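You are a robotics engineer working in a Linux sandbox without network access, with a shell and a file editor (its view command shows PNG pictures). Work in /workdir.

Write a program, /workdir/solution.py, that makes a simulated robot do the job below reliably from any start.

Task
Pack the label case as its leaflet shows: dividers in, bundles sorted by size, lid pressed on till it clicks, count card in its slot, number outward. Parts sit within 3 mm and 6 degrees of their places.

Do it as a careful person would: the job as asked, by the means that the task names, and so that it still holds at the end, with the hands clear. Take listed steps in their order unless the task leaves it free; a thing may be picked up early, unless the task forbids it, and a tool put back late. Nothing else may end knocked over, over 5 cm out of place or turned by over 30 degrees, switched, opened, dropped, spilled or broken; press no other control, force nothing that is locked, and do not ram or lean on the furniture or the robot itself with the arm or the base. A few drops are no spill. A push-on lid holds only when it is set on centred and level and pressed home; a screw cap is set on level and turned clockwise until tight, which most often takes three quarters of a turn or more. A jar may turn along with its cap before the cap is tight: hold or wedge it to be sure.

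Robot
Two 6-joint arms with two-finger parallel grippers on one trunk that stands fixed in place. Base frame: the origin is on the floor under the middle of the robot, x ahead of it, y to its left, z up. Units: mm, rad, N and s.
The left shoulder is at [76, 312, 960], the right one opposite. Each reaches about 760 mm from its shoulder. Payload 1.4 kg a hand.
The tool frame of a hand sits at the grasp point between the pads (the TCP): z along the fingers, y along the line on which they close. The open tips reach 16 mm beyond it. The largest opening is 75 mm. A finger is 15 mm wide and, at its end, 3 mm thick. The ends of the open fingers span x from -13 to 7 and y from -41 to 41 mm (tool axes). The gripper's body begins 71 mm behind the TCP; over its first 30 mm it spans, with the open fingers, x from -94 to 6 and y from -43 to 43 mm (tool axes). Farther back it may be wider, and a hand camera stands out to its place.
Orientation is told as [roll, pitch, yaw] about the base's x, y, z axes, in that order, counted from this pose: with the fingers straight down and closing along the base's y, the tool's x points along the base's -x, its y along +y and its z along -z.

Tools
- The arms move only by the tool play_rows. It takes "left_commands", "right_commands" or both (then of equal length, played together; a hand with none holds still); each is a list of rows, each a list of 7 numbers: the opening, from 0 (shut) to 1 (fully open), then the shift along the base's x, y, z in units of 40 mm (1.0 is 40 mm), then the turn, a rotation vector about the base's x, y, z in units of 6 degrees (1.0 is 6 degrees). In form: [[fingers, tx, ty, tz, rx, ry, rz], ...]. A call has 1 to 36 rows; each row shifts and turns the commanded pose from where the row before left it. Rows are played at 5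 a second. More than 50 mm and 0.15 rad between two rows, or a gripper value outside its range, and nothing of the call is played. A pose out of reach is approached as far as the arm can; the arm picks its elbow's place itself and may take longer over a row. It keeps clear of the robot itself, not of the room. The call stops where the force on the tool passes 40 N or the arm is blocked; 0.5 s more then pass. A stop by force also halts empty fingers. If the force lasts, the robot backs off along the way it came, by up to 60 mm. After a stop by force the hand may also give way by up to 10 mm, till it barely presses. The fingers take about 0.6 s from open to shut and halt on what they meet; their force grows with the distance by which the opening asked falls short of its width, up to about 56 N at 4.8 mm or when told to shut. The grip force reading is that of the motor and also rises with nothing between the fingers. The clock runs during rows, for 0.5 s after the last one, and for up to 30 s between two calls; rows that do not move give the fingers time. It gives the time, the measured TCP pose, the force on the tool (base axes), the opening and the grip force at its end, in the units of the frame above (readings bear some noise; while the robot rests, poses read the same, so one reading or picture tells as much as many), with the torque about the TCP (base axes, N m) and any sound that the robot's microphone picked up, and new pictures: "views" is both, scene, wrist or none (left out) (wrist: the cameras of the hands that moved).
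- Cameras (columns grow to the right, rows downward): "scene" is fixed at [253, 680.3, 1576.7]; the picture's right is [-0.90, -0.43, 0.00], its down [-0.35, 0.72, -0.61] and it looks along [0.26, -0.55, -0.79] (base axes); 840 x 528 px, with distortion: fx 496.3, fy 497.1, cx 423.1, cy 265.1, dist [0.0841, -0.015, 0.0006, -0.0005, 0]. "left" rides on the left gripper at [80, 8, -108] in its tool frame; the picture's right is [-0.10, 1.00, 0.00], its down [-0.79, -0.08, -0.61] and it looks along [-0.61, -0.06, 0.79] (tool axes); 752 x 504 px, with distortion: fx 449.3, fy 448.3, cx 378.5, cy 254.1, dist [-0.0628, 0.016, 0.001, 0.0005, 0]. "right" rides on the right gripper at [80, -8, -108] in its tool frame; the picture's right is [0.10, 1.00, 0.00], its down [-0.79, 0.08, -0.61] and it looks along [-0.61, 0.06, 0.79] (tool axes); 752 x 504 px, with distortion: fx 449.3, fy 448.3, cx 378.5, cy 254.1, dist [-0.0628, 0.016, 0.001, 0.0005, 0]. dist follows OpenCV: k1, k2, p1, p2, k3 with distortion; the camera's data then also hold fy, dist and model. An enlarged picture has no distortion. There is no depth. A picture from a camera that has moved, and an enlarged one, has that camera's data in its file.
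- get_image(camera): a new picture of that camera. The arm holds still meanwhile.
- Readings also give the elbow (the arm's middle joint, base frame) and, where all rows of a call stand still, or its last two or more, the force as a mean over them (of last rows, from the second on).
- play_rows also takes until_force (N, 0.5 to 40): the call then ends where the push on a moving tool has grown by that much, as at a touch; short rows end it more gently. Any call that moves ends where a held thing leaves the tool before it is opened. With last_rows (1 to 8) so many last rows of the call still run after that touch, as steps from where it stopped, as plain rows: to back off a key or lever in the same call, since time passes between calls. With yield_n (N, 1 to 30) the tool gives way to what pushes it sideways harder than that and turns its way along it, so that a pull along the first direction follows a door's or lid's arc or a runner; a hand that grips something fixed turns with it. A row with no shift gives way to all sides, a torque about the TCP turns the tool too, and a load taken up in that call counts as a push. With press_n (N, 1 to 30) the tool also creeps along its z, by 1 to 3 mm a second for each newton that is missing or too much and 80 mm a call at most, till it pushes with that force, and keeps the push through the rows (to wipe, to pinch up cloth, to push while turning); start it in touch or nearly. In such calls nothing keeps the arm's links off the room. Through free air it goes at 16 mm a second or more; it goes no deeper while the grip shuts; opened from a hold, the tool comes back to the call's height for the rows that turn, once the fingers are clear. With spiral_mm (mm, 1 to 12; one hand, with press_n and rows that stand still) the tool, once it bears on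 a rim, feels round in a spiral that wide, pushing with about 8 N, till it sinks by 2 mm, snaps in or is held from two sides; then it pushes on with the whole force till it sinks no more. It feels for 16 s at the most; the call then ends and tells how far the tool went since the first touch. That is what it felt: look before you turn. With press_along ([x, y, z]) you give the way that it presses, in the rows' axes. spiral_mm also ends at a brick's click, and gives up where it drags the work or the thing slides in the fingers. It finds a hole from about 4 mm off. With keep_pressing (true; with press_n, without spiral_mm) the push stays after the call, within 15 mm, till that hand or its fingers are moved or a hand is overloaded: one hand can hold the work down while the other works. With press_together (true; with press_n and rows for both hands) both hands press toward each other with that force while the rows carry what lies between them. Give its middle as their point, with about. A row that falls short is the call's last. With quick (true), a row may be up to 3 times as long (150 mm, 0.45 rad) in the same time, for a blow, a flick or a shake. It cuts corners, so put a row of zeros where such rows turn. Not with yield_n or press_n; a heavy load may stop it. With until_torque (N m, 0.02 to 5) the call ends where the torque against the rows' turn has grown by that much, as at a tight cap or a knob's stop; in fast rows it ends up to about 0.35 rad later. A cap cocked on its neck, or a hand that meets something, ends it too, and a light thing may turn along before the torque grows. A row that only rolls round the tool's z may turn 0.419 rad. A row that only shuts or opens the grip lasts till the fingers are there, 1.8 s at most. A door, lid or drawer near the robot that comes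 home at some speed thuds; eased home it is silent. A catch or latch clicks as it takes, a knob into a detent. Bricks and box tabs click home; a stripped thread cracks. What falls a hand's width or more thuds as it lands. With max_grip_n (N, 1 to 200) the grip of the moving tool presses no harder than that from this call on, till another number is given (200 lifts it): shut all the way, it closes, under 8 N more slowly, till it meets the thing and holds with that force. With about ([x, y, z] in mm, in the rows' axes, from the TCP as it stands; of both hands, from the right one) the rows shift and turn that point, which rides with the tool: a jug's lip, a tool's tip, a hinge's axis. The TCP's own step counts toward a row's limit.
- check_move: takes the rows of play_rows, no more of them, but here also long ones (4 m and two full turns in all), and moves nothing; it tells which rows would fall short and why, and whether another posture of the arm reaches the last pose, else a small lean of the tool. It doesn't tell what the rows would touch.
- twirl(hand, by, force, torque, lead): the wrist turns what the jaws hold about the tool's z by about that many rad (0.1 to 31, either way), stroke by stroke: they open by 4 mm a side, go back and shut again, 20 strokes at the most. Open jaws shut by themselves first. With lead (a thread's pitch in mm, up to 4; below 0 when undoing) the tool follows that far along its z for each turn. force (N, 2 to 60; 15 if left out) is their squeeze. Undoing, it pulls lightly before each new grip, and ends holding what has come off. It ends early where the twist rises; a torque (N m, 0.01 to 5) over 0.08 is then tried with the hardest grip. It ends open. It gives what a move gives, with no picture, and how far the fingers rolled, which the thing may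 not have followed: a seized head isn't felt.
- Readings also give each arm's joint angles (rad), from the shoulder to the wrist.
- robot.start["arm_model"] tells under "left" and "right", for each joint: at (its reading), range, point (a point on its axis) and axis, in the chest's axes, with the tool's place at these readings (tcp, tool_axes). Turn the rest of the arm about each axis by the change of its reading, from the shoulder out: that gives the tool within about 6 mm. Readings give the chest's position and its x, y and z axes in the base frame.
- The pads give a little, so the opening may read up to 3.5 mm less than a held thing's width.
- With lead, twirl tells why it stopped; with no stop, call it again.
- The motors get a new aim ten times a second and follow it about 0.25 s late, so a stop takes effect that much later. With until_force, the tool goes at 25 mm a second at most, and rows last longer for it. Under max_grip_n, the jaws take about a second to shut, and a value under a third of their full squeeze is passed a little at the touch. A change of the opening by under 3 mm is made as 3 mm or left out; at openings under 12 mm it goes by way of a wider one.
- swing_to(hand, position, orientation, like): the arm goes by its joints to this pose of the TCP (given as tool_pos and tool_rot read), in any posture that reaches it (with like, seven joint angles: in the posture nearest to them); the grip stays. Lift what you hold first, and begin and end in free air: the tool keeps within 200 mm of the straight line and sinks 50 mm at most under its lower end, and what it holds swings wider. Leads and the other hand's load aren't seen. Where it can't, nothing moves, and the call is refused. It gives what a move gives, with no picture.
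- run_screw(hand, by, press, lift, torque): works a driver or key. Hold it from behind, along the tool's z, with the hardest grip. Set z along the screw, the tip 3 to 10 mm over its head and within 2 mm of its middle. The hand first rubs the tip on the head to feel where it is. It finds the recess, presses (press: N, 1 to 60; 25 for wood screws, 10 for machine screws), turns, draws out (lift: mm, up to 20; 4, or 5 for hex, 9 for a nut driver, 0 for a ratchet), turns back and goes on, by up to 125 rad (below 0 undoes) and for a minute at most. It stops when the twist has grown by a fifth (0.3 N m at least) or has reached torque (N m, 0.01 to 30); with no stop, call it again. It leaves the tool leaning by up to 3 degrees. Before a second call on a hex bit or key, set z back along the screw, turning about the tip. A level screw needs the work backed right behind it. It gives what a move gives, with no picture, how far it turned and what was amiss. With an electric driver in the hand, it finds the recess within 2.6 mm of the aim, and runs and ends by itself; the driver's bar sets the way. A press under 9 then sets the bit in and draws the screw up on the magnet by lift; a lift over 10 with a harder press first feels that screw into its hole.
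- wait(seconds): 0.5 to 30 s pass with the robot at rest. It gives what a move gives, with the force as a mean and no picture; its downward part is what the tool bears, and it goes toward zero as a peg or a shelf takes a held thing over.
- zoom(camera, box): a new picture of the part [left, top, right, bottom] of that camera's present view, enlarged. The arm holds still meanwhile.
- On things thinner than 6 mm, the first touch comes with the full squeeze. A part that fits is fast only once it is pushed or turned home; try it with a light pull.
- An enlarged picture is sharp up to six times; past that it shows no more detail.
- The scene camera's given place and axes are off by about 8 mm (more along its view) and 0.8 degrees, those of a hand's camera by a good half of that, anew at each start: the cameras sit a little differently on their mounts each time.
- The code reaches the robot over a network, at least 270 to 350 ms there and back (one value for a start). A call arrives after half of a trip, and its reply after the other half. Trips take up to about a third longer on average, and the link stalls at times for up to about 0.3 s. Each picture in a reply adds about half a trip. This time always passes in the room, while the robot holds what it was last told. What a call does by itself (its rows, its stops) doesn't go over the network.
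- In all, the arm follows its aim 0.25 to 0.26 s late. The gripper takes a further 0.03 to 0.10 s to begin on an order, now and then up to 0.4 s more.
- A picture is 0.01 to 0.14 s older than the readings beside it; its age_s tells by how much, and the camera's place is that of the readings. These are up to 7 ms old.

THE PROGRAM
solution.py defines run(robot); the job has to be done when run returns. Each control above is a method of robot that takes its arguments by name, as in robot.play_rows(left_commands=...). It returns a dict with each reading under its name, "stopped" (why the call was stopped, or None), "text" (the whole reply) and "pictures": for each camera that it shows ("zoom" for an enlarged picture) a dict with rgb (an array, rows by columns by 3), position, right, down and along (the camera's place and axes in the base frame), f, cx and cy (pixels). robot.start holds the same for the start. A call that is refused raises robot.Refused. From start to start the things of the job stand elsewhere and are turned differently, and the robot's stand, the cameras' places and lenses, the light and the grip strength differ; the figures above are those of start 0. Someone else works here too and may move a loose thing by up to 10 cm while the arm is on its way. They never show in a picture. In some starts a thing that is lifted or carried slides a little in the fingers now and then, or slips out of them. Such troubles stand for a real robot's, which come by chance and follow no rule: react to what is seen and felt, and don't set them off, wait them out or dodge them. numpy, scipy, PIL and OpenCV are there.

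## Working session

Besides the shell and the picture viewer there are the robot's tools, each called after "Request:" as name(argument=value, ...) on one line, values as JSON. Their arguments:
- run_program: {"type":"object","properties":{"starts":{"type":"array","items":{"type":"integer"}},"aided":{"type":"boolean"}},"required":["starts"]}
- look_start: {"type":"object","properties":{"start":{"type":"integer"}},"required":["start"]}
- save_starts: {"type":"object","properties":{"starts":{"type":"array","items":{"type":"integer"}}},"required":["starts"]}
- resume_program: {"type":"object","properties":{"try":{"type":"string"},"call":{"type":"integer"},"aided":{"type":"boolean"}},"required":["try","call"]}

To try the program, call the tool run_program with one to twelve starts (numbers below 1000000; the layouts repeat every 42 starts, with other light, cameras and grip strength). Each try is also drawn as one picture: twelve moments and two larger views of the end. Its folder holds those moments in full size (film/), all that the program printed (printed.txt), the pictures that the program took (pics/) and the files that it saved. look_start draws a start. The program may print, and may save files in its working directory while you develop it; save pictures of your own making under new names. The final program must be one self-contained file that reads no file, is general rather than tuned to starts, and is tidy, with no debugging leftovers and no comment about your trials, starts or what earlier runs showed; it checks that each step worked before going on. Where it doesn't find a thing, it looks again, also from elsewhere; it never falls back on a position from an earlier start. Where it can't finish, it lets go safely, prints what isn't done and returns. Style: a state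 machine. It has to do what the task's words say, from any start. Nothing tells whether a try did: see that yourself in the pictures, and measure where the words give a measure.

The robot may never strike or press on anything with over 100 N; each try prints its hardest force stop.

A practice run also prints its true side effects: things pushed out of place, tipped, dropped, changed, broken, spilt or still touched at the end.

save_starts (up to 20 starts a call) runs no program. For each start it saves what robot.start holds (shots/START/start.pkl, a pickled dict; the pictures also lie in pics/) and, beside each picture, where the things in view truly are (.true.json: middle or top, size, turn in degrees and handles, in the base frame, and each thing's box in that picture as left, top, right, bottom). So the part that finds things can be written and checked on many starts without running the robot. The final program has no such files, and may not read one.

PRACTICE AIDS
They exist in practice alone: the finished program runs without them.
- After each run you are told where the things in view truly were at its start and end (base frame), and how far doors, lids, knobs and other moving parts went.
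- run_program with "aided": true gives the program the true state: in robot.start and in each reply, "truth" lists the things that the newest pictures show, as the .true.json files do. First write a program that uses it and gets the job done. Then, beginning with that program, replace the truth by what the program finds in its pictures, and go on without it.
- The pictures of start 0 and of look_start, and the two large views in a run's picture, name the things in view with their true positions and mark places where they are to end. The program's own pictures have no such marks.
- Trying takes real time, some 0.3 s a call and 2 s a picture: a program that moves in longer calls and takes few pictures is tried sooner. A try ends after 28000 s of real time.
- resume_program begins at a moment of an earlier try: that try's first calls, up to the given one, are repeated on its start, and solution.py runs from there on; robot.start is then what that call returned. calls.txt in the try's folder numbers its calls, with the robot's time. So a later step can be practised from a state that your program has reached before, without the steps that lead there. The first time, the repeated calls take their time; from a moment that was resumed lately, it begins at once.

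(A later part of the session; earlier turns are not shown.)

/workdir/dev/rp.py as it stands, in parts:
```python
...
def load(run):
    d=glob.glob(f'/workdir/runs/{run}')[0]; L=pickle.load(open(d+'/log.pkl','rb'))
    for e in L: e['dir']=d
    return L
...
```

```bash
cd /workdir && for r in 034_start1237 034_start1511; do ls runs/$r/pics | grep png | tail -22 | tr '\n' ' '; echo; grep -n "press_n" runs/$r/calls.txt | cut -c1-100; done; tail -5 runs/034_start1237/calls.txt | cut -c1-200; cat dev/rp.py | head -60
```

```text
369_right.png 373_right.png 375_right.png 377_right.png 383_right.png 385_right.png 388_right.png 390_right.png 398_right.png 404_right.png 406_right.png 418_right.png 421_left.png 428_left.png 430_left.png 432_left.png 434_left.png 441_left.png 446_left.png 450_right.png 460_right.png 462_right.png 
363_right.png 365_right.png 368_right.png 374_right.png 376_right.png 378_right.png 386_right.png 393_right.png 395_right.png 405_right.png 409_left.png 415_left.png 417_left.png 419_left.png 421_left.png 423_left.png 425_left.png 431_left.png 437_left.png 440_right.png 454_right.png 456_right.png 
413 718.0 s play_rows
414 718.3 s get_image
415 724.2 s play_rows
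416 724.6 s get_image
417 729.8 s play_rows
"""Replays logged looks."""
from wrap import *
def load(run):
    d=glob.glob(f'/workdir/runs/{run}')[0]; L=pickle.load(open(d+'/log.pkl','rb'))
    for e in L: e['dir']=d
    return L
def picture(e):
    c,k,meta=e['pic']; f=sorted(glob.glob(e['dir']+f'/pics/*_{c}.png'),key=lambda f:int(os.path.basename(f).split('_')[0]))[k-(c=='zoom')]
    return dict(meta,rgb=cv2.imread(f)[...,::-1])
class Fake:
    def __init__(s,e): s.e=e
    def wait(s,seconds): raise NotImplementedError
    def get_image(s,camera): return dict(pictures={camera:picture(s.e)})
Arm.settle=lambda s:None
def refresh(w):
    for k,v in Workplace().__dict__.items(): w.__dict__.setdefault(k,v)
    for t in w.others():
        keep={k:v for k,v in t.__dict__.items() if k in('print_seen','packed','covariance')}; t.__init__(t.kind,t.pose); t.__dict__.update(keep)
    for k,v in Workplace().__dict__.items(): w.__dict__.setdefault(k,v)
def replay(e):
    w,a=state(e); v=w.observe(a); return w,a,v
def state(e):
    w,a=pickle.loads(e['state']); a.robot=Fake(e); refresh(w); a.__dict__.setdefault('located',bool(a.sightings)); a.__dict__.setdefault('prior',(np.zeros(24),np.diag(ERROR_SPREAD**-2))); return w,a
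def crop(v,things,centre,half,scale,lines=True):
    im=draw(v,things if lines else [],scale); u=(np.array(centre)*scale).astype(int); h=np.array(half)*scale
    u=np.clip(u,h,np.array(im.shape[1::-1])-h).astype(int); h=h.astype(int); return im[u[1]-h[1]:u[1]+h[1],u[0]-h[0]:u[0]+h[0]]
def true_of(e,kind,near):
    c=[np.array(u['centre'])-e['W']-(12*Z if kind=='lid' else 0) for u in e['truth'] if KIND.get(u['name'])==kind]
    return min(c,key=lambda p:length(p-near)) if c else None
if __name__=='__main__':
    run,mode,*idx=sys.argv[1:]; L=load(run); ims=[]
    if os.path.exists('/workdir/pics/m1.png'): os.remove('/workdir/pics/m1.png')
    for i in map(int,idx):
        w,a,v=replay(L[i])
        if mode=='f': ims.append(draw(v,w.others(),.85))
        if mode=='r': ims.append(draw(v,[],.85))
        if mode=='c':
            u=v.project(apply(a.tool,[0,0,22])); ims+=[crop(v,w.others(),u,(80,105),2,l) for l in(False,True)]
    mont(ims,2 if mode in 'fr' else 4,'/workdir/pics/m1.png')
```

```bash
cd /workdir && python - <<'E'
import cv2,numpy as np,glob
rows=[]
for r,a in(('034_start1237','377_right'),('034_start1511','368_right')):
    f=sorted(glob.glob(f'runs/{r}/film/*.png'))[-1]; s=cv2.imread(f)
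    hsv=cv2.cvtColor(s,cv2.COLOR_BGR2HSV); m=(hsv[...,0]>60)&(hsv[...,0]<90)&(hsv[...,1]>60)
    n,lab,st,c=cv2.connectedComponentsWithStats(m.astype(np.uint8)); k=1+st[1:,4].argmax(); x,y=c[k].astype(int); x-=15;y-=25
    crop=cv2.resize(s[max(y-65,0):max(y-65,0)+130,x-75:x+75],(582,504),interpolation=cv2.INTER_CUBIC)
    rows.append(np.hstack([crop,cv2.imread(f'runs/{r}/pics/{a}.png')]))
cv2.imwrite('pics/m1.png',np.vstack(rows))
E
```

```text
(no output)
```

View /workdir/pics/m1.png

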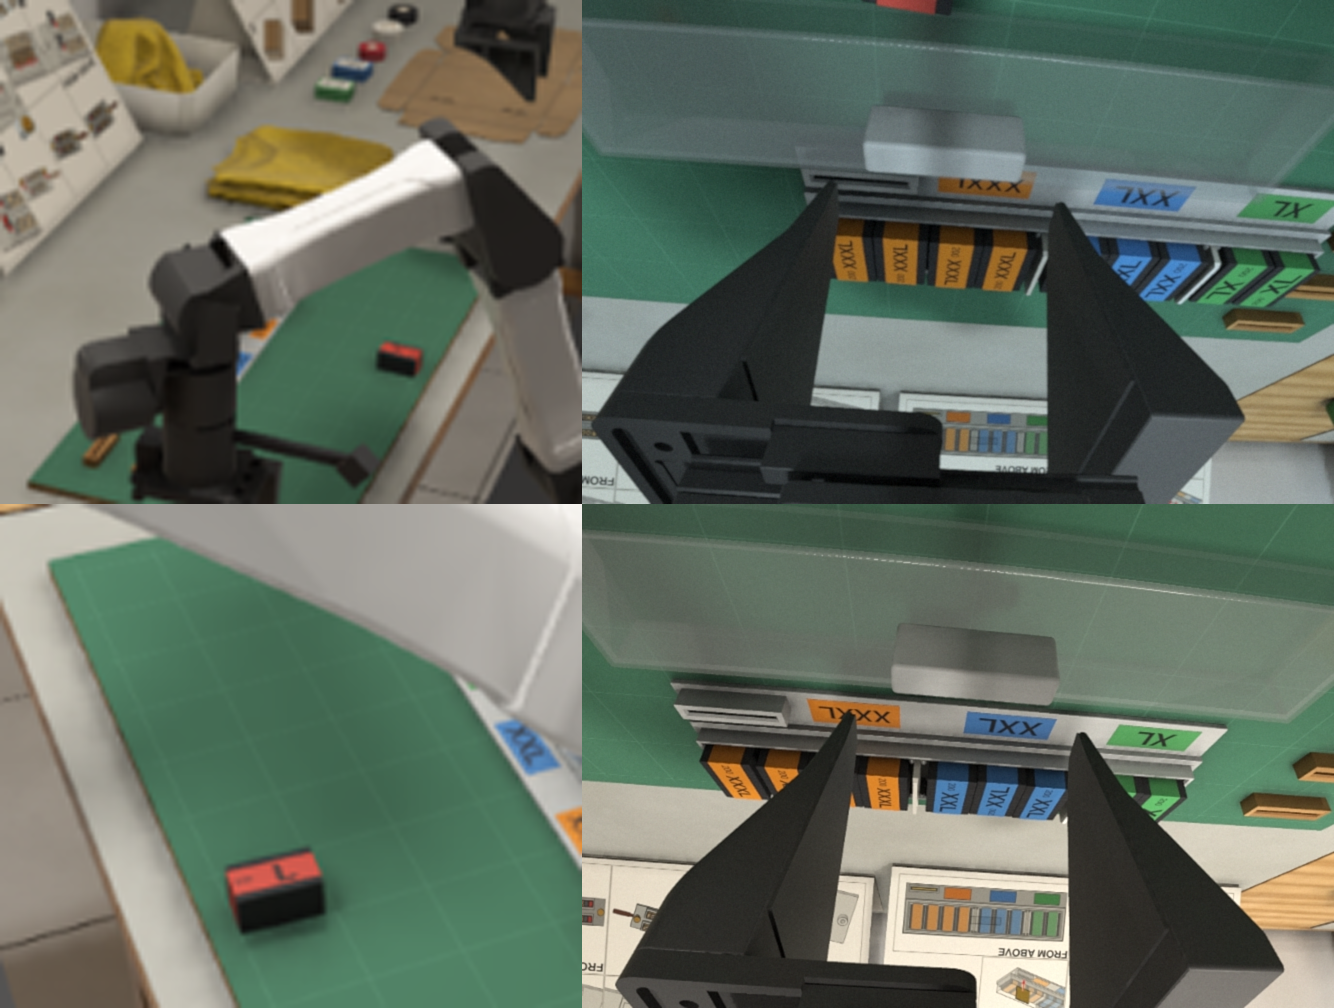

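View /workdir/runs/034_start1237/film.png

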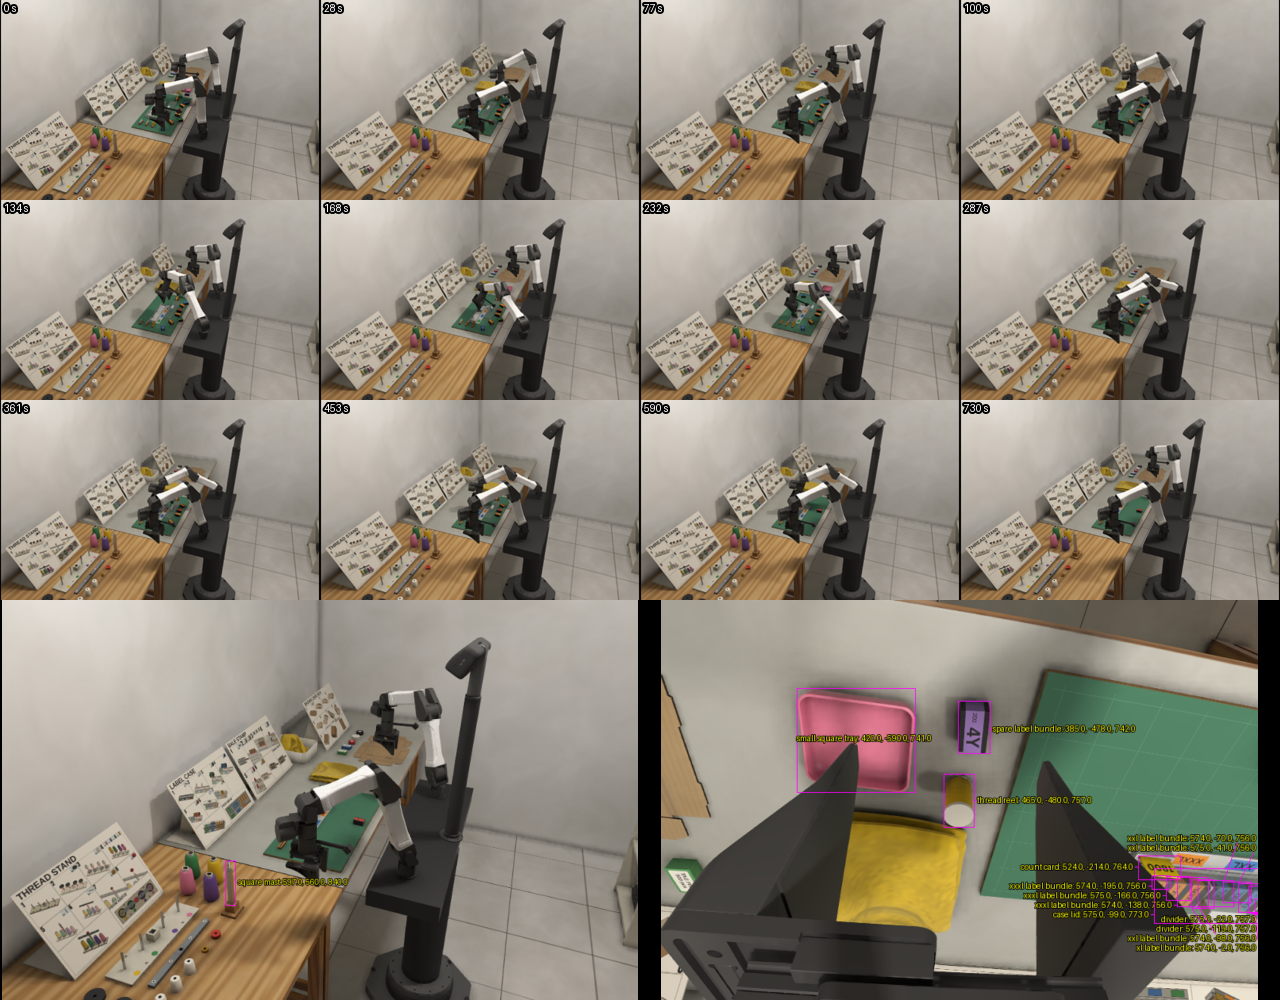

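```bash
cd /workdir && for r in 034_start1237 034_start1511; do ls runs/$r/pics | grep -i scene | head -3; python -c "
import json,glob
for f in sorted(glob.glob('runs/$r/pics/*scene*.json'))[:1]: print(json.load(open(f)))"; done
```

```text
000_scene.json
000_scene.png
{'position': [-174.1, 1773.1, 1957.5], 'right': [-0.9347, -0.3553, 0.0], 'down': [-0.1729, 0.4548, -0.8736], 'along': [0.3104, -0.8166, -0.4866], 'f': 695.6, 'cx': 423.1, 'cy': 265.1, 'fy': 696.7, 'dist': [0.0841, -0.015, 0.0006, -0.0005, 0], 'model': 'radial', 'age_s': 0.042}
000_scene.json
000_scene.png
{'position': [133.2, -790.3, 1456.2], 'right': [0.9252, -0.3796, 0.0], 'down': [-0.2403, -0.5857, -0.7741], 'along': [0.2938, 0.7161, -0.6331], 'f': 670.5, 'cx': 423.1, 'cy': 265.1, 'fy': 671.6, 'dist': [0.0841, -0.015, 0.0006, -0.0005, 0], 'model': 'radial', 'age_s': 0.022}
```

```bash
cd /workdir/runs && ls -d 0[123]*_start* | wc -l; for f in 0[123]*/out.txt; do awk -v f=$f '/^PLAN/{p=$3" "$4} /^== recover/{print f,p,$0} /thud|left the tool|slipp/{print f,p,substr($0,1,220)}' $f; done | cut -c1-260 | head -40; ls /workdir/shots | wc -l; ls /workdir/dev
```

```text
172
019_start44/out.txt 4 xxl    #218 t362.1 l n17 g0 d [ 201.79 -128.55   20.32] w 0.0 25.4 F [-0.1, -0.1, -1.2]  STOP stopped in row 5 (left hand): the held thing left the tool; the commanded pose is now the measured one EXTRA {'stopped in row 5 (l
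019_start44/out.txt 4 xxl == recover #218 real 499 cpu 40
019_start95/out.txt 3 xl    #180 t370.5 l n13 g0 d [162.85 -87.51  19.49] w 0.0 41.0 F [2.1, -0.7, -0.5]  STOP stopped in row 6 (left hand): the held thing left the tool; the commanded pose is now the measured one EXTRA {'stopped in row 6 (left 
019_start95/out.txt 3 xl == recover #180 real 506 cpu 71
021_start102/out.txt 10 xxxl    #373 t682.6 l n8 g0 d [ 71.26 -89.51  15.4 ] w 1.3 0.0 F [2.9, -3.4, -1.1]  STOP stopped in row 8 (left hand): the held thing left the tool; the commanded pose is now the measured one EXTRA {'stopped in row 8 (left ha
021_start102/out.txt 10 xxxl == recover #373 real 1068 cpu 116
021_start108/out.txt 10 xxxl    #392 t645.7 r n13 g0 d [ 82.29 109.47  21.11] w 0.0 41.4 F [-0.5, -0.4, -0.8]  STOP stopped in row 7 (right hand): the held thing left the tool; the commanded pose is now the measured one EXTRA {'stopped in row 7 (rig
021_start108/out.txt 10 xxxl == recover #392 real 1007 cpu 98
022_start13/out.txt     #14 t36.2 l n18 g0 d [  29.34 -219.37   51.93] w 0.0 39.3 F [1.5, 0.6, 1.0]  STOP stopped in row 5 (left hand): the held thing left the tool; the commanded pose is now the measured one EXTRA {'stopped in row 5 (left h
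023_start138/out.txt 11 lid    #679 t1087.0 l n10 g0 d [97.64 25.75 22.77] w 0.0 38.4 F [-0.8, -0.6, -0.3]  STOP stopped in row 6 (left hand): the held thing left the tool; the commanded pose is now the measured one EXTRA {'stopped in row 6 (left h
023_start138/out.txt 11 lid == recover #679 real 1713 cpu 106
024_start94/out.txt 3 xl    #225 t436.8 l n36 g0 d [267.98  43.04  22.56] w 4.6 0.0 F [1.0, -1.0, 0.3]  STOP stopped in row 5 (left hand): the held thing left the tool; the commanded pose is now the measured one EXTRA {'stopped in row 5 (left ha
024_start94/out.txt 3 xl == recover #225 real 668 cpu 48
025_start104/out.txt 2 xl    #89 t148.5 l n15 g0 d [205.97 -15.39  19.45] w 0.0 9.1 F [-2.2, -0.9, -1.0]  STOP stopped in row 5 (left hand): the held thing left the tool; the commanded pose is now the measured one EXTRA {'stopped in row 5 (left h
025_start104/out.txt 2 xl == recover #89 real 282 cpu 22
030_start303/out.txt 10 xxxl    #282 t468.1 r n3 g0 d [ 1.36 -3.56 16.94] w 5.9 0.1 F [-0.7, -2.3, -0.5]  STOP stopped in row 3 (right hand): the held thing left the tool; the commanded pose is now the measured one EXTRA {'stopped in row 3 (right ha
030_start303/out.txt 10 xxxl == recover #282 real 991 cpu 59
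030_start303/out.txt 10 xxxl    #283 t468.9 r n4 g0 d [ 0.96 -6.59 29.18] w 0.0 41.1 F [-0.4, -0.4, -1.5]  STOP stopped in row 1 (right hand): the held thing left the tool; the commanded pose is now the measured one EXTRA {'stopped in row 1 (right h
44
P1.pkl
V.pkl
V2.pkl
__pycache__
a1.py
a2.py
a3.py
b1.py
ba.pkl
ba0.py
ba1.py
ba_model.py
ba_out.pkl
build.sh
c1.py
c2.py
c3.py
c4.py
cal0.py
cal1.py
cal2.py
cnt.py
d1.py
d2.py
d3.py
dbg.py
e034.txt
e1.py
e2.py
ed.py
ev.sh
ex.py
ex2.py
f0.py
f1.py
f2.py
f3.py
faces.pkl
found.pkl
good_024.py
good_025.py
good_026.py
good_032.py
good_033.py
hl.py
kin.py
l1.pkl
l1.py
l2.py
l3.py
l4.py
leaf.py
lg.py
live
live.sh
m2.py
m3.py
meas.py
misses.pkl
mont.py
p1.py
packer.py
plot.py
q.py
r1.py
rp.py
s1.py
s2.py
s2.sh
seg.sh
self.pkl
self2.pkl
sh.sh
sl.py
sl2.py
src
src_bak1
src_bak2
src_bak3
src_bak4
src_bak5
src_bak6
src_bak7
src_bak8
src_bak9
stub.py
t1.py
t2.py
t3.py
t4.py
t4.sh
t5.py
t6.py
t7.py
t8.py
tab.py
top.py
tr.py
u1.py
u2.py
u3.py
u4.py
u5.py
u6.py
v1.py
v10.py
v11.py
v12.py
v13.py
v14.py
v15.py
v16.py
v17.py
v18.py
v19.py
v2.py
v3.py
v4.py
v5.py
v6.py
v7.py
v8.py
v9.py
vis0.py
wrap.py
z1.py
z2.py
z3.py
z4.py
z5.py
z6.py
z7.py
z8.py
z9.py
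```

```bash
cd /workdir/runs && ls -d 022* 023* 027* 029* 031*; cat 022_start13/out.txt | cut -c1-200 | head -40; echo; grep -n -A14 "== recover" 023_start138/out.txt | cut -c1-170; tail -4 023_start138/out.txt | cut -c1-200; cat 023_start138/printed.txt | tail -3
```

```text
022_start10
022_start13
022_start16
022_start22
022_start23
022_start26
022_start4
022_start7
023_start113
023_start131
023_start133
023_start137
023_start138
023_start143
023_start147
023_start151
023_start47
023_start59
023_start63
023_start86
027_start240
029_start4
031_start306
== locate #0 real 0 cpu 0
   #1 t4.9 r n18 g75 d [ -29.9 -423.2    4.7] w 75.0 0.1 F [2.6, -1.7, -0.2]   
   #2 t7.9 l n10 g75 d [150.55  52.34 -85.64] w 75.0 0.1 F [-2.5, 1.2, -0.4]   
  L0 #3 tool [-75.5  191.55 159.4 ] lag -0.0 case [-0.52 -0.36] 0.02 s0.71/718 s0.71/718 s0.71/718 s0.72/986 s0.73/986 s0.72/986 b0.67/460 c0.81/529
  new card [-87.6 245.   20. ] [ 0.  0. 90.] False  ERR [0. 0. 0.]
  new divider [-32.6 245.   13. ] [ 0.  0. 90.] False  ERR [0. 0. 0.]
  new divider [ 22.4 245.   13. ] [ 0.  0. 90.] False  ERR [0. 0. 0.]
   #4 t12.4 l n8 g75 d [-82.09 102.95  10.63] w 75.0 0.0 F [1.6, 1.1, 0.0]   
  L1 #5 tool [-153.62  292.99  169.73] lag -0.1 case [-0.48  0.74] 0.05 b0.97/465 c0.82/230
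  new xxl [-146.39  211.01   11.99] [ -0.   0. 112.] True  ERR [ 0.2  0.  -0. ]
   #6 t17.1 l n12 g75 d [ -34.93 -263.95   -2.66] w 75.0 0.1 F [-2.5, 3.1, -0.3]   
  L2 #7 tool [-188.05   34.06  168.15] lag 1.0 case [-1.73  0.8 ] 0.75 b0.90/282 c0.88/447
  new xxxl [-224.62 -105.49   12.  ] [-0.  0.  7.] False  ERR [ 1.  -0.5 -0. ]
  new xxxl [-106.49 -229.11   12.  ] [-0.  0. 13.] True  ERR [ 1.1 -0.1 -0. ]
  new xxxl [-223.69   34.98   11.64] [ -1.  22. 174.] False  ERR [ 1.9 -0.  -0.4]
  new red [-218.77  -35.39   12.  ] [ 0.  0. -4.] False  ERR [ 0.8 -0.4 -0. ]
  new lid [-126.3    -0.24   12.24] [-0. -0.  0.] False  ERR [ 1.3 -0.2  0.2]
== approach #7 real 26 cpu 6
   #8 t25.7 l n22 g16 d [ 156.57  221.15 -104.6 ] w 16.1 0.1 F [0.0, -0.1, 1.3]   
  L3 #9 tool [-32.88 250.59  65.15] lag 1.5 case [-0.74  0.28] -0.02 b0.65/481 c0.96/271
  again divider True 0.78/88 at [-32.6 245.   13. ] [ 0.  0. 90.] moved [0. 0. 0.] [0. 0. 0.]  ERR [0. 0. 0.]
== grasp #9 real 36 cpu 7
   #10 t28.9 l n2 g16 d [ 0.11 -1.33 -8.06] w 16.1 0.1 F [-3.5, 0.0, 0.5]   
   #11 t30.7 l n4 g16 d [ -0.    -0.2  -22.14] w 16.1 0.0 F [-0.4, 0.5, 0.0] {'until_force': 15}  
   #12 t32.2 l n2 g0 d [0. 0. 0.] w 1.8 52.4 F [-2.3, -0.9, 1.1] {'max_grip_n': 200}  
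   #13 t33.9 l n4 g0 d [ 0.11 -0.41 18.07] w 1.8 52.1 F [2.5, -0.2, -1.5]   
   #14 t36.2 l n18 g0 d [  29.34 -219.37   51.93] w 0.0 39.3 F [1.5, 0.6, 1.0]  STOP stopped in row 5 (left hand): the held thing left the tool; the commanded pose is now the measured one EXTRA {'stop
DROP divider [-25.58 227.71  98.21]
   #15 t40.7 l n15 g75 d [-57.19   4.63  58.38] w 75.0 0.0 F [1.4, -0.7, -0.5]   
  L4 #16 tool [-83.31 233.22 156.14] lag -0.2 case [-0.79  0.97] 0.12 b0.80/457 c0.83/378
   #17 t44.1 l n8 g75 d [  5.57 -30.62   0.74] w 75.0 0.0 F [-2.0, -0.2, -0.3]   
  L5 #18 tool [-78.89 203.73 158.41] lag 0.7 case [-0.4   0.06] 0.02 b0.75/552 c0.95/306
== approach #18 real 61 cpu 8
   #19 t48.1 l n11 g16 d [101.48  41.27 -94.38] w 16.7 0.1 F [-0.4, 0.0, 1.6]   
  L6 #20 tool [ 21.37 240.36  64.08] lag 0.9 case [-0.4   0.06] 0.02 b0.65/519 c0.00/0
  again divider True 0.67/79 at [ 22.4 245.   13. ] [ 0.  0. 90.] moved [0. 0. 0.] [0. 0. 0.]  ERR [0. 0. 0.]
== grasp #20 real 68 cpu 9
   #21 t51.2 l n2 g16 d [ 0.35  1.82 -7.78] w 16.7 0.1 F [-0.5, 0.5, 0.8]   
   #22 t53.0 l n4 g16 d [  0.     0.1  -22.28] w 16.7 0.0 F [-0.2, 0.4, 1.1] {'until_force': 15}  
   #23 t54.5 l n2 g0 d [0. 0. 0.] w 2.0 52.3 F [-2.9, 0.0, 0.4] {'max_grip_n': 200}  

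1004:== recover #679 real 1713 cpu 106
1005-   #680 t1088.6 l n4 g0 d [ 0.41 -0.26 29.96] w 0.0 38.5 F [3.6, -2.0, -0.9]   
1006-== search #680 real 1714 cpu 106
1007-   #681 t1094.2 l n23 g75 d [-307.44  468.44   79.18] w 74.9 0.0 F [1.3, 0.8, 0.1]   
1008-   #682 t1099.7 r n22 g75 d [204.29 517.58 -70.72] w 74.9 0.2 F [-3.4, -1.5, -1.0]   
1009-  L222 #683 tool [-170.42  -58.95  141.55] lag 1.2 case [-42.63   0.56] -0.82 b0.96/186 c0.65/597
1010-  again cloth False 0.26/68 at [ -88.12 -111.95    8.18] [86. -8. 97.] moved [0. 0. 0.] [0. 0. 0.] 
1011-   #684 t1103.2 r n8 g75 d [  52.04 -116.28   -6.2 ] w 74.9 0.2 F [-1.0, -1.4, -1.0]   
1012-  L223 #685 tool [-116.56 -175.6   132.81] lag 0.2 case [-42.76   0.36] -0.84 b0.73/293 c0.67/784
1013-   #686 t1107.1 r n9 g75 d [-157.64   79.07   17.4 ] w 74.9 0.0 F [3.2, 2.5, 0.7]   
1014-  L224 #687 tool [-272.01  -95.49  156.68] lag 0.7 case [-42.76   0.43] -0.80 b0.99/246 c0.62/450
1015-   #688 t1113.4 r n20 g75 d [ -99.24 -479.84   59.35] w 74.9 0.0 F [-0.7, 0.6, 0.1]   
1016-   #689 t1118.0 l n18 g75 d [ 108.12 -408.96  -57.92] w 74.9 0.0 F [1.2, -0.3, 0.7]   
1017-  L225 #690 tool [-298.36   35.93  161.16] lag -0.6 case [-42.44   0.69] -0.86 b0.84/422 c0.61/411
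1018-   #691 t1122.6 l n11 g75 d [176.79 122.7  -28.15] w 74.9 0.1 F [1.0, -0.5, 0.2]   
Stopped: too many tries at the lid
== finish #971 real 2756 cpu 239
   #972 t1992.0 r n14 g75 d [-106.56 -311.68   57.28] w 74.9 0.1 F [-0.7, 0.5, -1.6]   
Not done: lid, card
Not done: lid, card [2, 2, 1, 1, 1, 2, 3, 1, 1, 2, 1, 15, 0]
```

```bash
cd /workdir/dev && cat src/50_workplace.py
```

```text
# ---------------------------------------------------------------------------------- workplace

WORK_AREA = np.array([[-330, -440], [150, 400]])
# Among the many edges of the case, a thing has to match this well to be believed.
SHARE_IN_CASE = dict(divider=0.58, card=0.5, lid=0.45)
# Where to look for a bundle that has slid far between the pads.
SLIDES = np.array([(x, 0, z, 0, tip, 0) for x, z in ((0, 0), (-9, 0), (9, 0), (0, 8), (-18, 0), (18, 0)) for tip in (0, -0.3, 0.3)])


def settled(thing, where, level):
    """The pose in which the thing lies flat on a level, on the face that is lowest now."""
    up = where[:3, np.abs(where[2, :3]).argmax()]
    axis = np.cross(up * np.sign(up[2]), Z)
    flat = nudged(where, np.r_[0, 0, 0, axis / np.sinc(np.arcsin(length(axis)) / np.pi)])
    flat[2, 3] = level + thing.reach(flat)
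    return flat


def caught(thing):
    """The poses that a thing would have if one end or side of it, or all of it, had caught on something."""
    feet = pose((np.array([X, -X, Y, -Y]) - Z) * thing.half)
    return [*(thing.pose @ feet @ turn(np.array([Y, -Y, -X, X]), 0.3) @ inverse(feet)), pose(12 * Z) @ thing.pose]


def confined(thing, where):
    """The pose itself, or if it has a plate standing in a holder, the very pose that the holder allows."""
    stands = pose([(*middle, thing.half[2]) for middle in HOLDERS])[:, None] @ turn(Z, [np.pi / 2, -np.pi / 2])
    for stand in stands.reshape(-1, 4, 4):
        miss = difference(where, stand)
        if thing.kind in PLATES and length(miss[:3]) < 4 and length(miss[3:] / (0.07, 0.3, 0.07)) < 1:
            return stand
    return where


class Workplace:
    """What is known of the things on the bench, kept up to date from the hand cameras."""

    def __init__(self):
        self.board, self.case, self.robot = (Thing(kind, pose()) for kind in ("board", "case", "robot"))
        self.things, self.case_seen, self.held_seen = [], False, False
        self.lost = [(kind, WORK_AREA.mean(0)) for kind in PLATES + SIZES + ("lid",)]
        self.held = self.in_hand = self.as_gripped = None

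    def others(self, thing=None):
        return [t for t in [self.board, self.case, self.robot] + self.things if t is not thing]

    def in_case(self, thing):
        x, y, _ = apply(inverse(self.case.pose), thing.middle)
        return thing is not self.held and -60 < x < 32 and abs(y) < 149

    def contents(self):
        return [t for t in self.things if self.in_case(t)]

    def level_under(self, thing):
        if self.in_case(thing):
            return LEDGE if thing.kind == "lid" else FLOOR
        for lid in self.things:
            if lid.kind == "lid" != thing.kind and lid.covers(thing.pose):
                return lid.middle[2] + LID_TOP
        return 0 if BOARD_X[0] < thing.middle[0] < BOARD_X[1] and abs(thing.middle[1]) < BOARD_Y[1] else BENCH

    def observe(self, arm):
        """Takes a picture, and a later one if it doesn't match; finds its camera, the case and what the hand holds."""
        for insist in (False, True):
            view = arm.look()
            if not arm.located:
                found = find_case(view, "station")
                if not found:
                    return view
                arm.learn(found[1])
            self.robot.pose = arm.robot_frame
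            if self.held:
                self.held.pose = arm.tool @ self.in_hand
            if self.place_camera(arm, view, insist):
                break
            arm.settle()
        if self.held:
            self.find_held(arm, view)
        return view

    def place_camera(self, arm, view, insist):
        """Locates the camera by the board and the case. Unless it is to insist, it gives up if they aren't about as expected."""
        expected, covariance = arm.tool @ arm.mount, 4 * arm.camera_covariance()
        doubt = np.trace(covariance[:3, :3]) ** 0.5 / 200 + np.trace(covariance[3:, 3:]) ** 0.5
        searches = [(covariance, np.clip(view.lens[0, 0] * doubt, 15, 40))] + [(covariance + spread(10, 0.04), 70)] * insist
        lever = np.c_[np.r_[X, 0, 0, 0], np.r_[Y, 0, 0, 0], np.r_[np.cross(Z, expected[:3, 3] - self.case.middle), Z]]
        drift = lever @ np.diag([1.5, 1.5, 0.01]) ** 2 @ lever.T
        pairs = [(fit_camera(view, self.board, self.others(self.board), expected, allowed, radius),
                  fit_camera(view, self.case, self.others(self.case), expected, allowed + 4 * drift, radius + 5))
                 for allowed, radius in searches]
        by_board, by_case = max(pairs, key=lambda pair: pair[0].share + pair[1].share + 0.1 * (pair is pairs[0]))
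        veiled = self.held and self.held.kind == "lid"
        self.case_seen = by_case.share > (0.42 if veiled else 0.5) and by_case.count > 25
        fits = [loosened(by_case, drift)] * self.case_seen + [by_board] * (by_board.share > 0.45 and by_board.count > 30)
        case_missed = by_case.count > 50 and not self.case_seen
        if not insist and (case_missed or by_board.count > 30 and not fits):
            return False
        if fits:
            arm.learn(merged(fits))
        view.pose = arm.tool @ arm.mount
        if self.case_seen:
            self.move_case(view.pose @ inverse(by_case.pose) @ self.case.pose, view.eye)
        elif case_missed:
            contents = [Thing(t.kind, inverse(self.case.pose) @ t.pose) for t in self.contents()]
            found = find_case(view, "case", contents)
            if found:
                self.move_case(view.pose @ inverse(found[1].pose), view.eye)
                self.case_seen = True
        return True

    def move_case(self, where, eye):
        """Moves the case with its contents, keeping the part of it that is near the eye as it was seen."""
        near = pose(np.clip(apply(inverse(where), eye)[1], -140, 140) * Y)
        change = levelled(where @ near) @ inverse(self.case.pose @ near)
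        for thing in self.contents() + [self.case]:
            thing.pose = change @ thing.pose

    def find_held(self, arm, view):
        """Fits the held thing as it was gripped, unless it clearly shows elsewhere between the pads."""
        tool, kind, others = arm.tool, self.held.kind, self.others(self.held)
        best = fit_thing(view, kind, tool @ self.as_gripped, others, spread(0.3, (0.007, 0.003, 0.007), tool), 6)
        play = spread((3, 0.3, 3), (0.01, 0.015 if kind == "lid" else 0.1, 0.01), tool)
        play += spread((0, 0.8, 0), (0.08, 0, 0), best.pose) * (kind in SIZES)
        for slid in nudged(self.as_gripped, SLIDES if kind in SIZES and best.share < 0.62 else SLIDES[:1]):
            fit = fit_thing(view, kind, tool @ slid, others, play, 25)
            margin = min(0.02 + length((fit.pose - best.pose)[:3, 3]) / 20, 0.3) if kind in SIZES else 0.4
            if fit.share > max(best.share + margin, 0.5 if kind == "lid" else 0.6):
                self.as_gripped, best = inverse(tool) @ fit.pose, fit
                break
        self.in_hand, self.held.pose = inverse(tool) @ best.pose, best.pose
        self.held_seen = best.share > 0.5 or kind not in SIZES

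    def fit_resting(self, view, kind, guess, others, radius=12):
        """Fits a thing that lies somewhere; if lying flat on what is under it matches about as well, it is held to that."""
        thing = Thing(kind, guess)
        level, hemmed_in = self.level_under(thing), self.in_case(thing)
        shift, angle = ((0.8, 2, 2), 0.06) if hemmed_in else ((6, 6, 3), 0.03 if kind == "lid" else 0.15)
        best = fit_thing(view, kind, guess, others, spread(shift, angle), radius)
        if hemmed_in and kind != "lid" and best.share < (0.6 if kind == "card" else 0.72) and best.count > 25:
            fits = [fit_thing(view, kind, where, others, spread(4, 0.1), radius) for where in caught(thing)]
            best = max([best] + fits, key=lambda fit: fit.share)
        if best.pose[2, 3] - thing.reach(best.pose) < level - 5:
            best = best._replace(share=0)
        least = best.share - 0.15
        for where in (guess, best.pose):
            flat = settled(thing, where, level)
            change = difference(flat, where)
            if length(change[3:]) < 0.125 and abs(change[2]) < 6:
                flat[:3, 3] = view.on_level(view.project(where[:3, 3]), flat[2, 3])
                fit = fit_thing(view, kind, flat, others, spread(np.minimum(shift, (3, 3, 0.1)), (0.005, 0.005, angle)), 8)
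                if fit.share > max(least, 0.45):
                    best, least = fit, fit.share
        return best._replace(share=0) if hemmed_in and best.share < SHARE_IN_CASE.get(kind, 0.62) else best

    def find_again(self, view, thing):
        """Whether the thing is about where it was, which updates its pose; None if it doesn't show."""
        fit = self.fit_resting(view, thing.kind, thing.pose, self.others(thing))
        if fit.count < 25:
            return None
        if fit.share > 0.45:
            change, lengthwise = difference(fit.pose, thing.pose), thing.pose[:3, 0]
            end_on = abs(apply(inverse(thing.pose), view.eye)[1]) < 0.3 * length(view.eye - thing.middle)
            if thing.kind in PLATES and end_on:
                change[:3] -= lengthwise * (lengthwise @ change[:3])
            thing.pose = confined(thing, nudged(thing.pose, change))
            self.find_print(view, thing)
        return fit.share > 0.45

    def find_print(self, view, thing):
        """Turns a thing's pose over if its print shows on the other side than believed."""
        if thing.kind in SIZES + ("card",):
            axis, flip = (1, Z) if thing.kind == "card" else (2, X)
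            printed = shows_print(view, thing, axis, self.others(thing))
            if printed is not None:
                thing.print_seen = True
                if printed != (apply(inverse(thing.pose), view.eye)[axis] > 0):
                    thing.pose = thing.pose @ turn(flip, np.pi)

    def take_stock(self, view, sought=None):
        """Forgets the things that are gone from a view, and adds those that are new in it."""
        for thing in list(self.things):
            in_range = length(thing.middle - view.eye) < 400 and view.shows(view.project(thing.middle))
            if in_range and not thing.packed and self.find_again(view, thing) is False:
                self.lose(thing, thing.middle)
        for middle, kind in itertools.product(HOLDERS, ("card", "divider")):
            guess = pose((*middle, SHAPES[kind][0].half[2])) @ turn(Z, np.pi / 2)
            if length(guess[:3, 3] - view.eye) < 400:
                self.add_best(view, kind, [guess])
        self.add_patches(view, BUNDLES + (UNKNOWN,) + (sought,) * (sought in PLATES and self.lacks(sought)))
        if self.lacks("lid"):
            bare = self.unexplained(view, *set(COLOURS) - {"mat", "ply"}) & ~self.unexplained(view, "mat")
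            self.add_best(view, "lid", [where for where in match_lid(view, bare) if where[0, 3] < BOARD_X[1] - 25])

    def lose(self, thing, near):
        self.things.remove(thing)
        self.lost.append((thing.kind, near[:2]))

    def add_patches(self, view, kinds=BUNDLES):
        """Adds the things that show as patches of their colour where none is known; returns them."""
        known = len(self.things)
        sources = [(kind, masks) for kind in kinds for masks in [view.materials] + [view.glossy_materials] * (kind in BUNDLES)]
        for kind, masks in sources:
            material = SHAPES[kind][-1].material
            for pixel, _ in blobs(masks[material] & self.unexplained(view, material, "wood"), 60)[:12]:
                spot = view.on_level(pixel, 10)
                near = length(spot - view.eye) < 450 and (np.clip(spot[:2], *WORK_AREA) == spot[:2]).all()
                if near and self.unexplained(view, material)[int(pixel[1]), int(pixel[0])]:
                    self.add_best(view, kind, match_patch(view, kind, pixel, self.level_under(Thing(kind, pose(spot)))))
        return self.things[known:]

    def unread(self):
        """The bundles on their sides whose print hasn't been looked for."""
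        return [t for t in self.things if t.kind in SIZES + (UNKNOWN,) and not t.print_seen and abs(t.pose[2, 2]) < 0.75]

    def lacks(self, kind):
        return sum(t.kind == kind for t in self.things) < sum(step.kind == kind for step in STEPS)

    def unexplained(self, view, *materials):
        """The pixels where nothing known would show one of these materials."""
        mask = np.ones(view.free.shape, np.uint8)
        for thing in self.others():
            for b in SHAPES[thing.kind]:
                if b.material in materials:
                    edges = np.linspace(*np.swapaxes(BOX_EDGES, 0, 1), 2 + int(b.half.max() / 20)).reshape(-1, 3)
                    pixels = view.project(apply(thing.pose @ b.pose, edges * (b.half + 2)))
                    cv2.fillConvexPoly(mask, cv2.convexHull(np.clip(pixels, -9999, 9999).astype(np.int32)), 0)
        return mask > 0

    def add_best(self, view, kind, guesses):
        """Adds a thing if one of the guesses fits; of poses that fit about equally well, the lowest is the likeliest."""
        fits = [self.fit_resting(view, kind, g, self.others()) for g in guesses if not self.taken(g)]
        by_chance = 9 * (kind in BUNDLES + (UNKNOWN,))
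        fits = [f for f in fits if f.count > 25 and f.share > 0.55 + by_chance / f.count and not self.taken(f.pose)]
        if fits:
            thing = Thing(kind, None)
            thing.pose = confined(thing, max(fits, key=lambda f: f.share - f.pose[2, 3] / 100).pose)
            self.things.append(thing)
            self.find_print(view, thing)

    def taken(self, where):
        """Whether a known thing is at this place, or the closed case."""
        return any(t.packed and t.covers(where) if t.kind == "lid" else length(t.middle - where[:3, 3]) < 12 for t in self.things)
```

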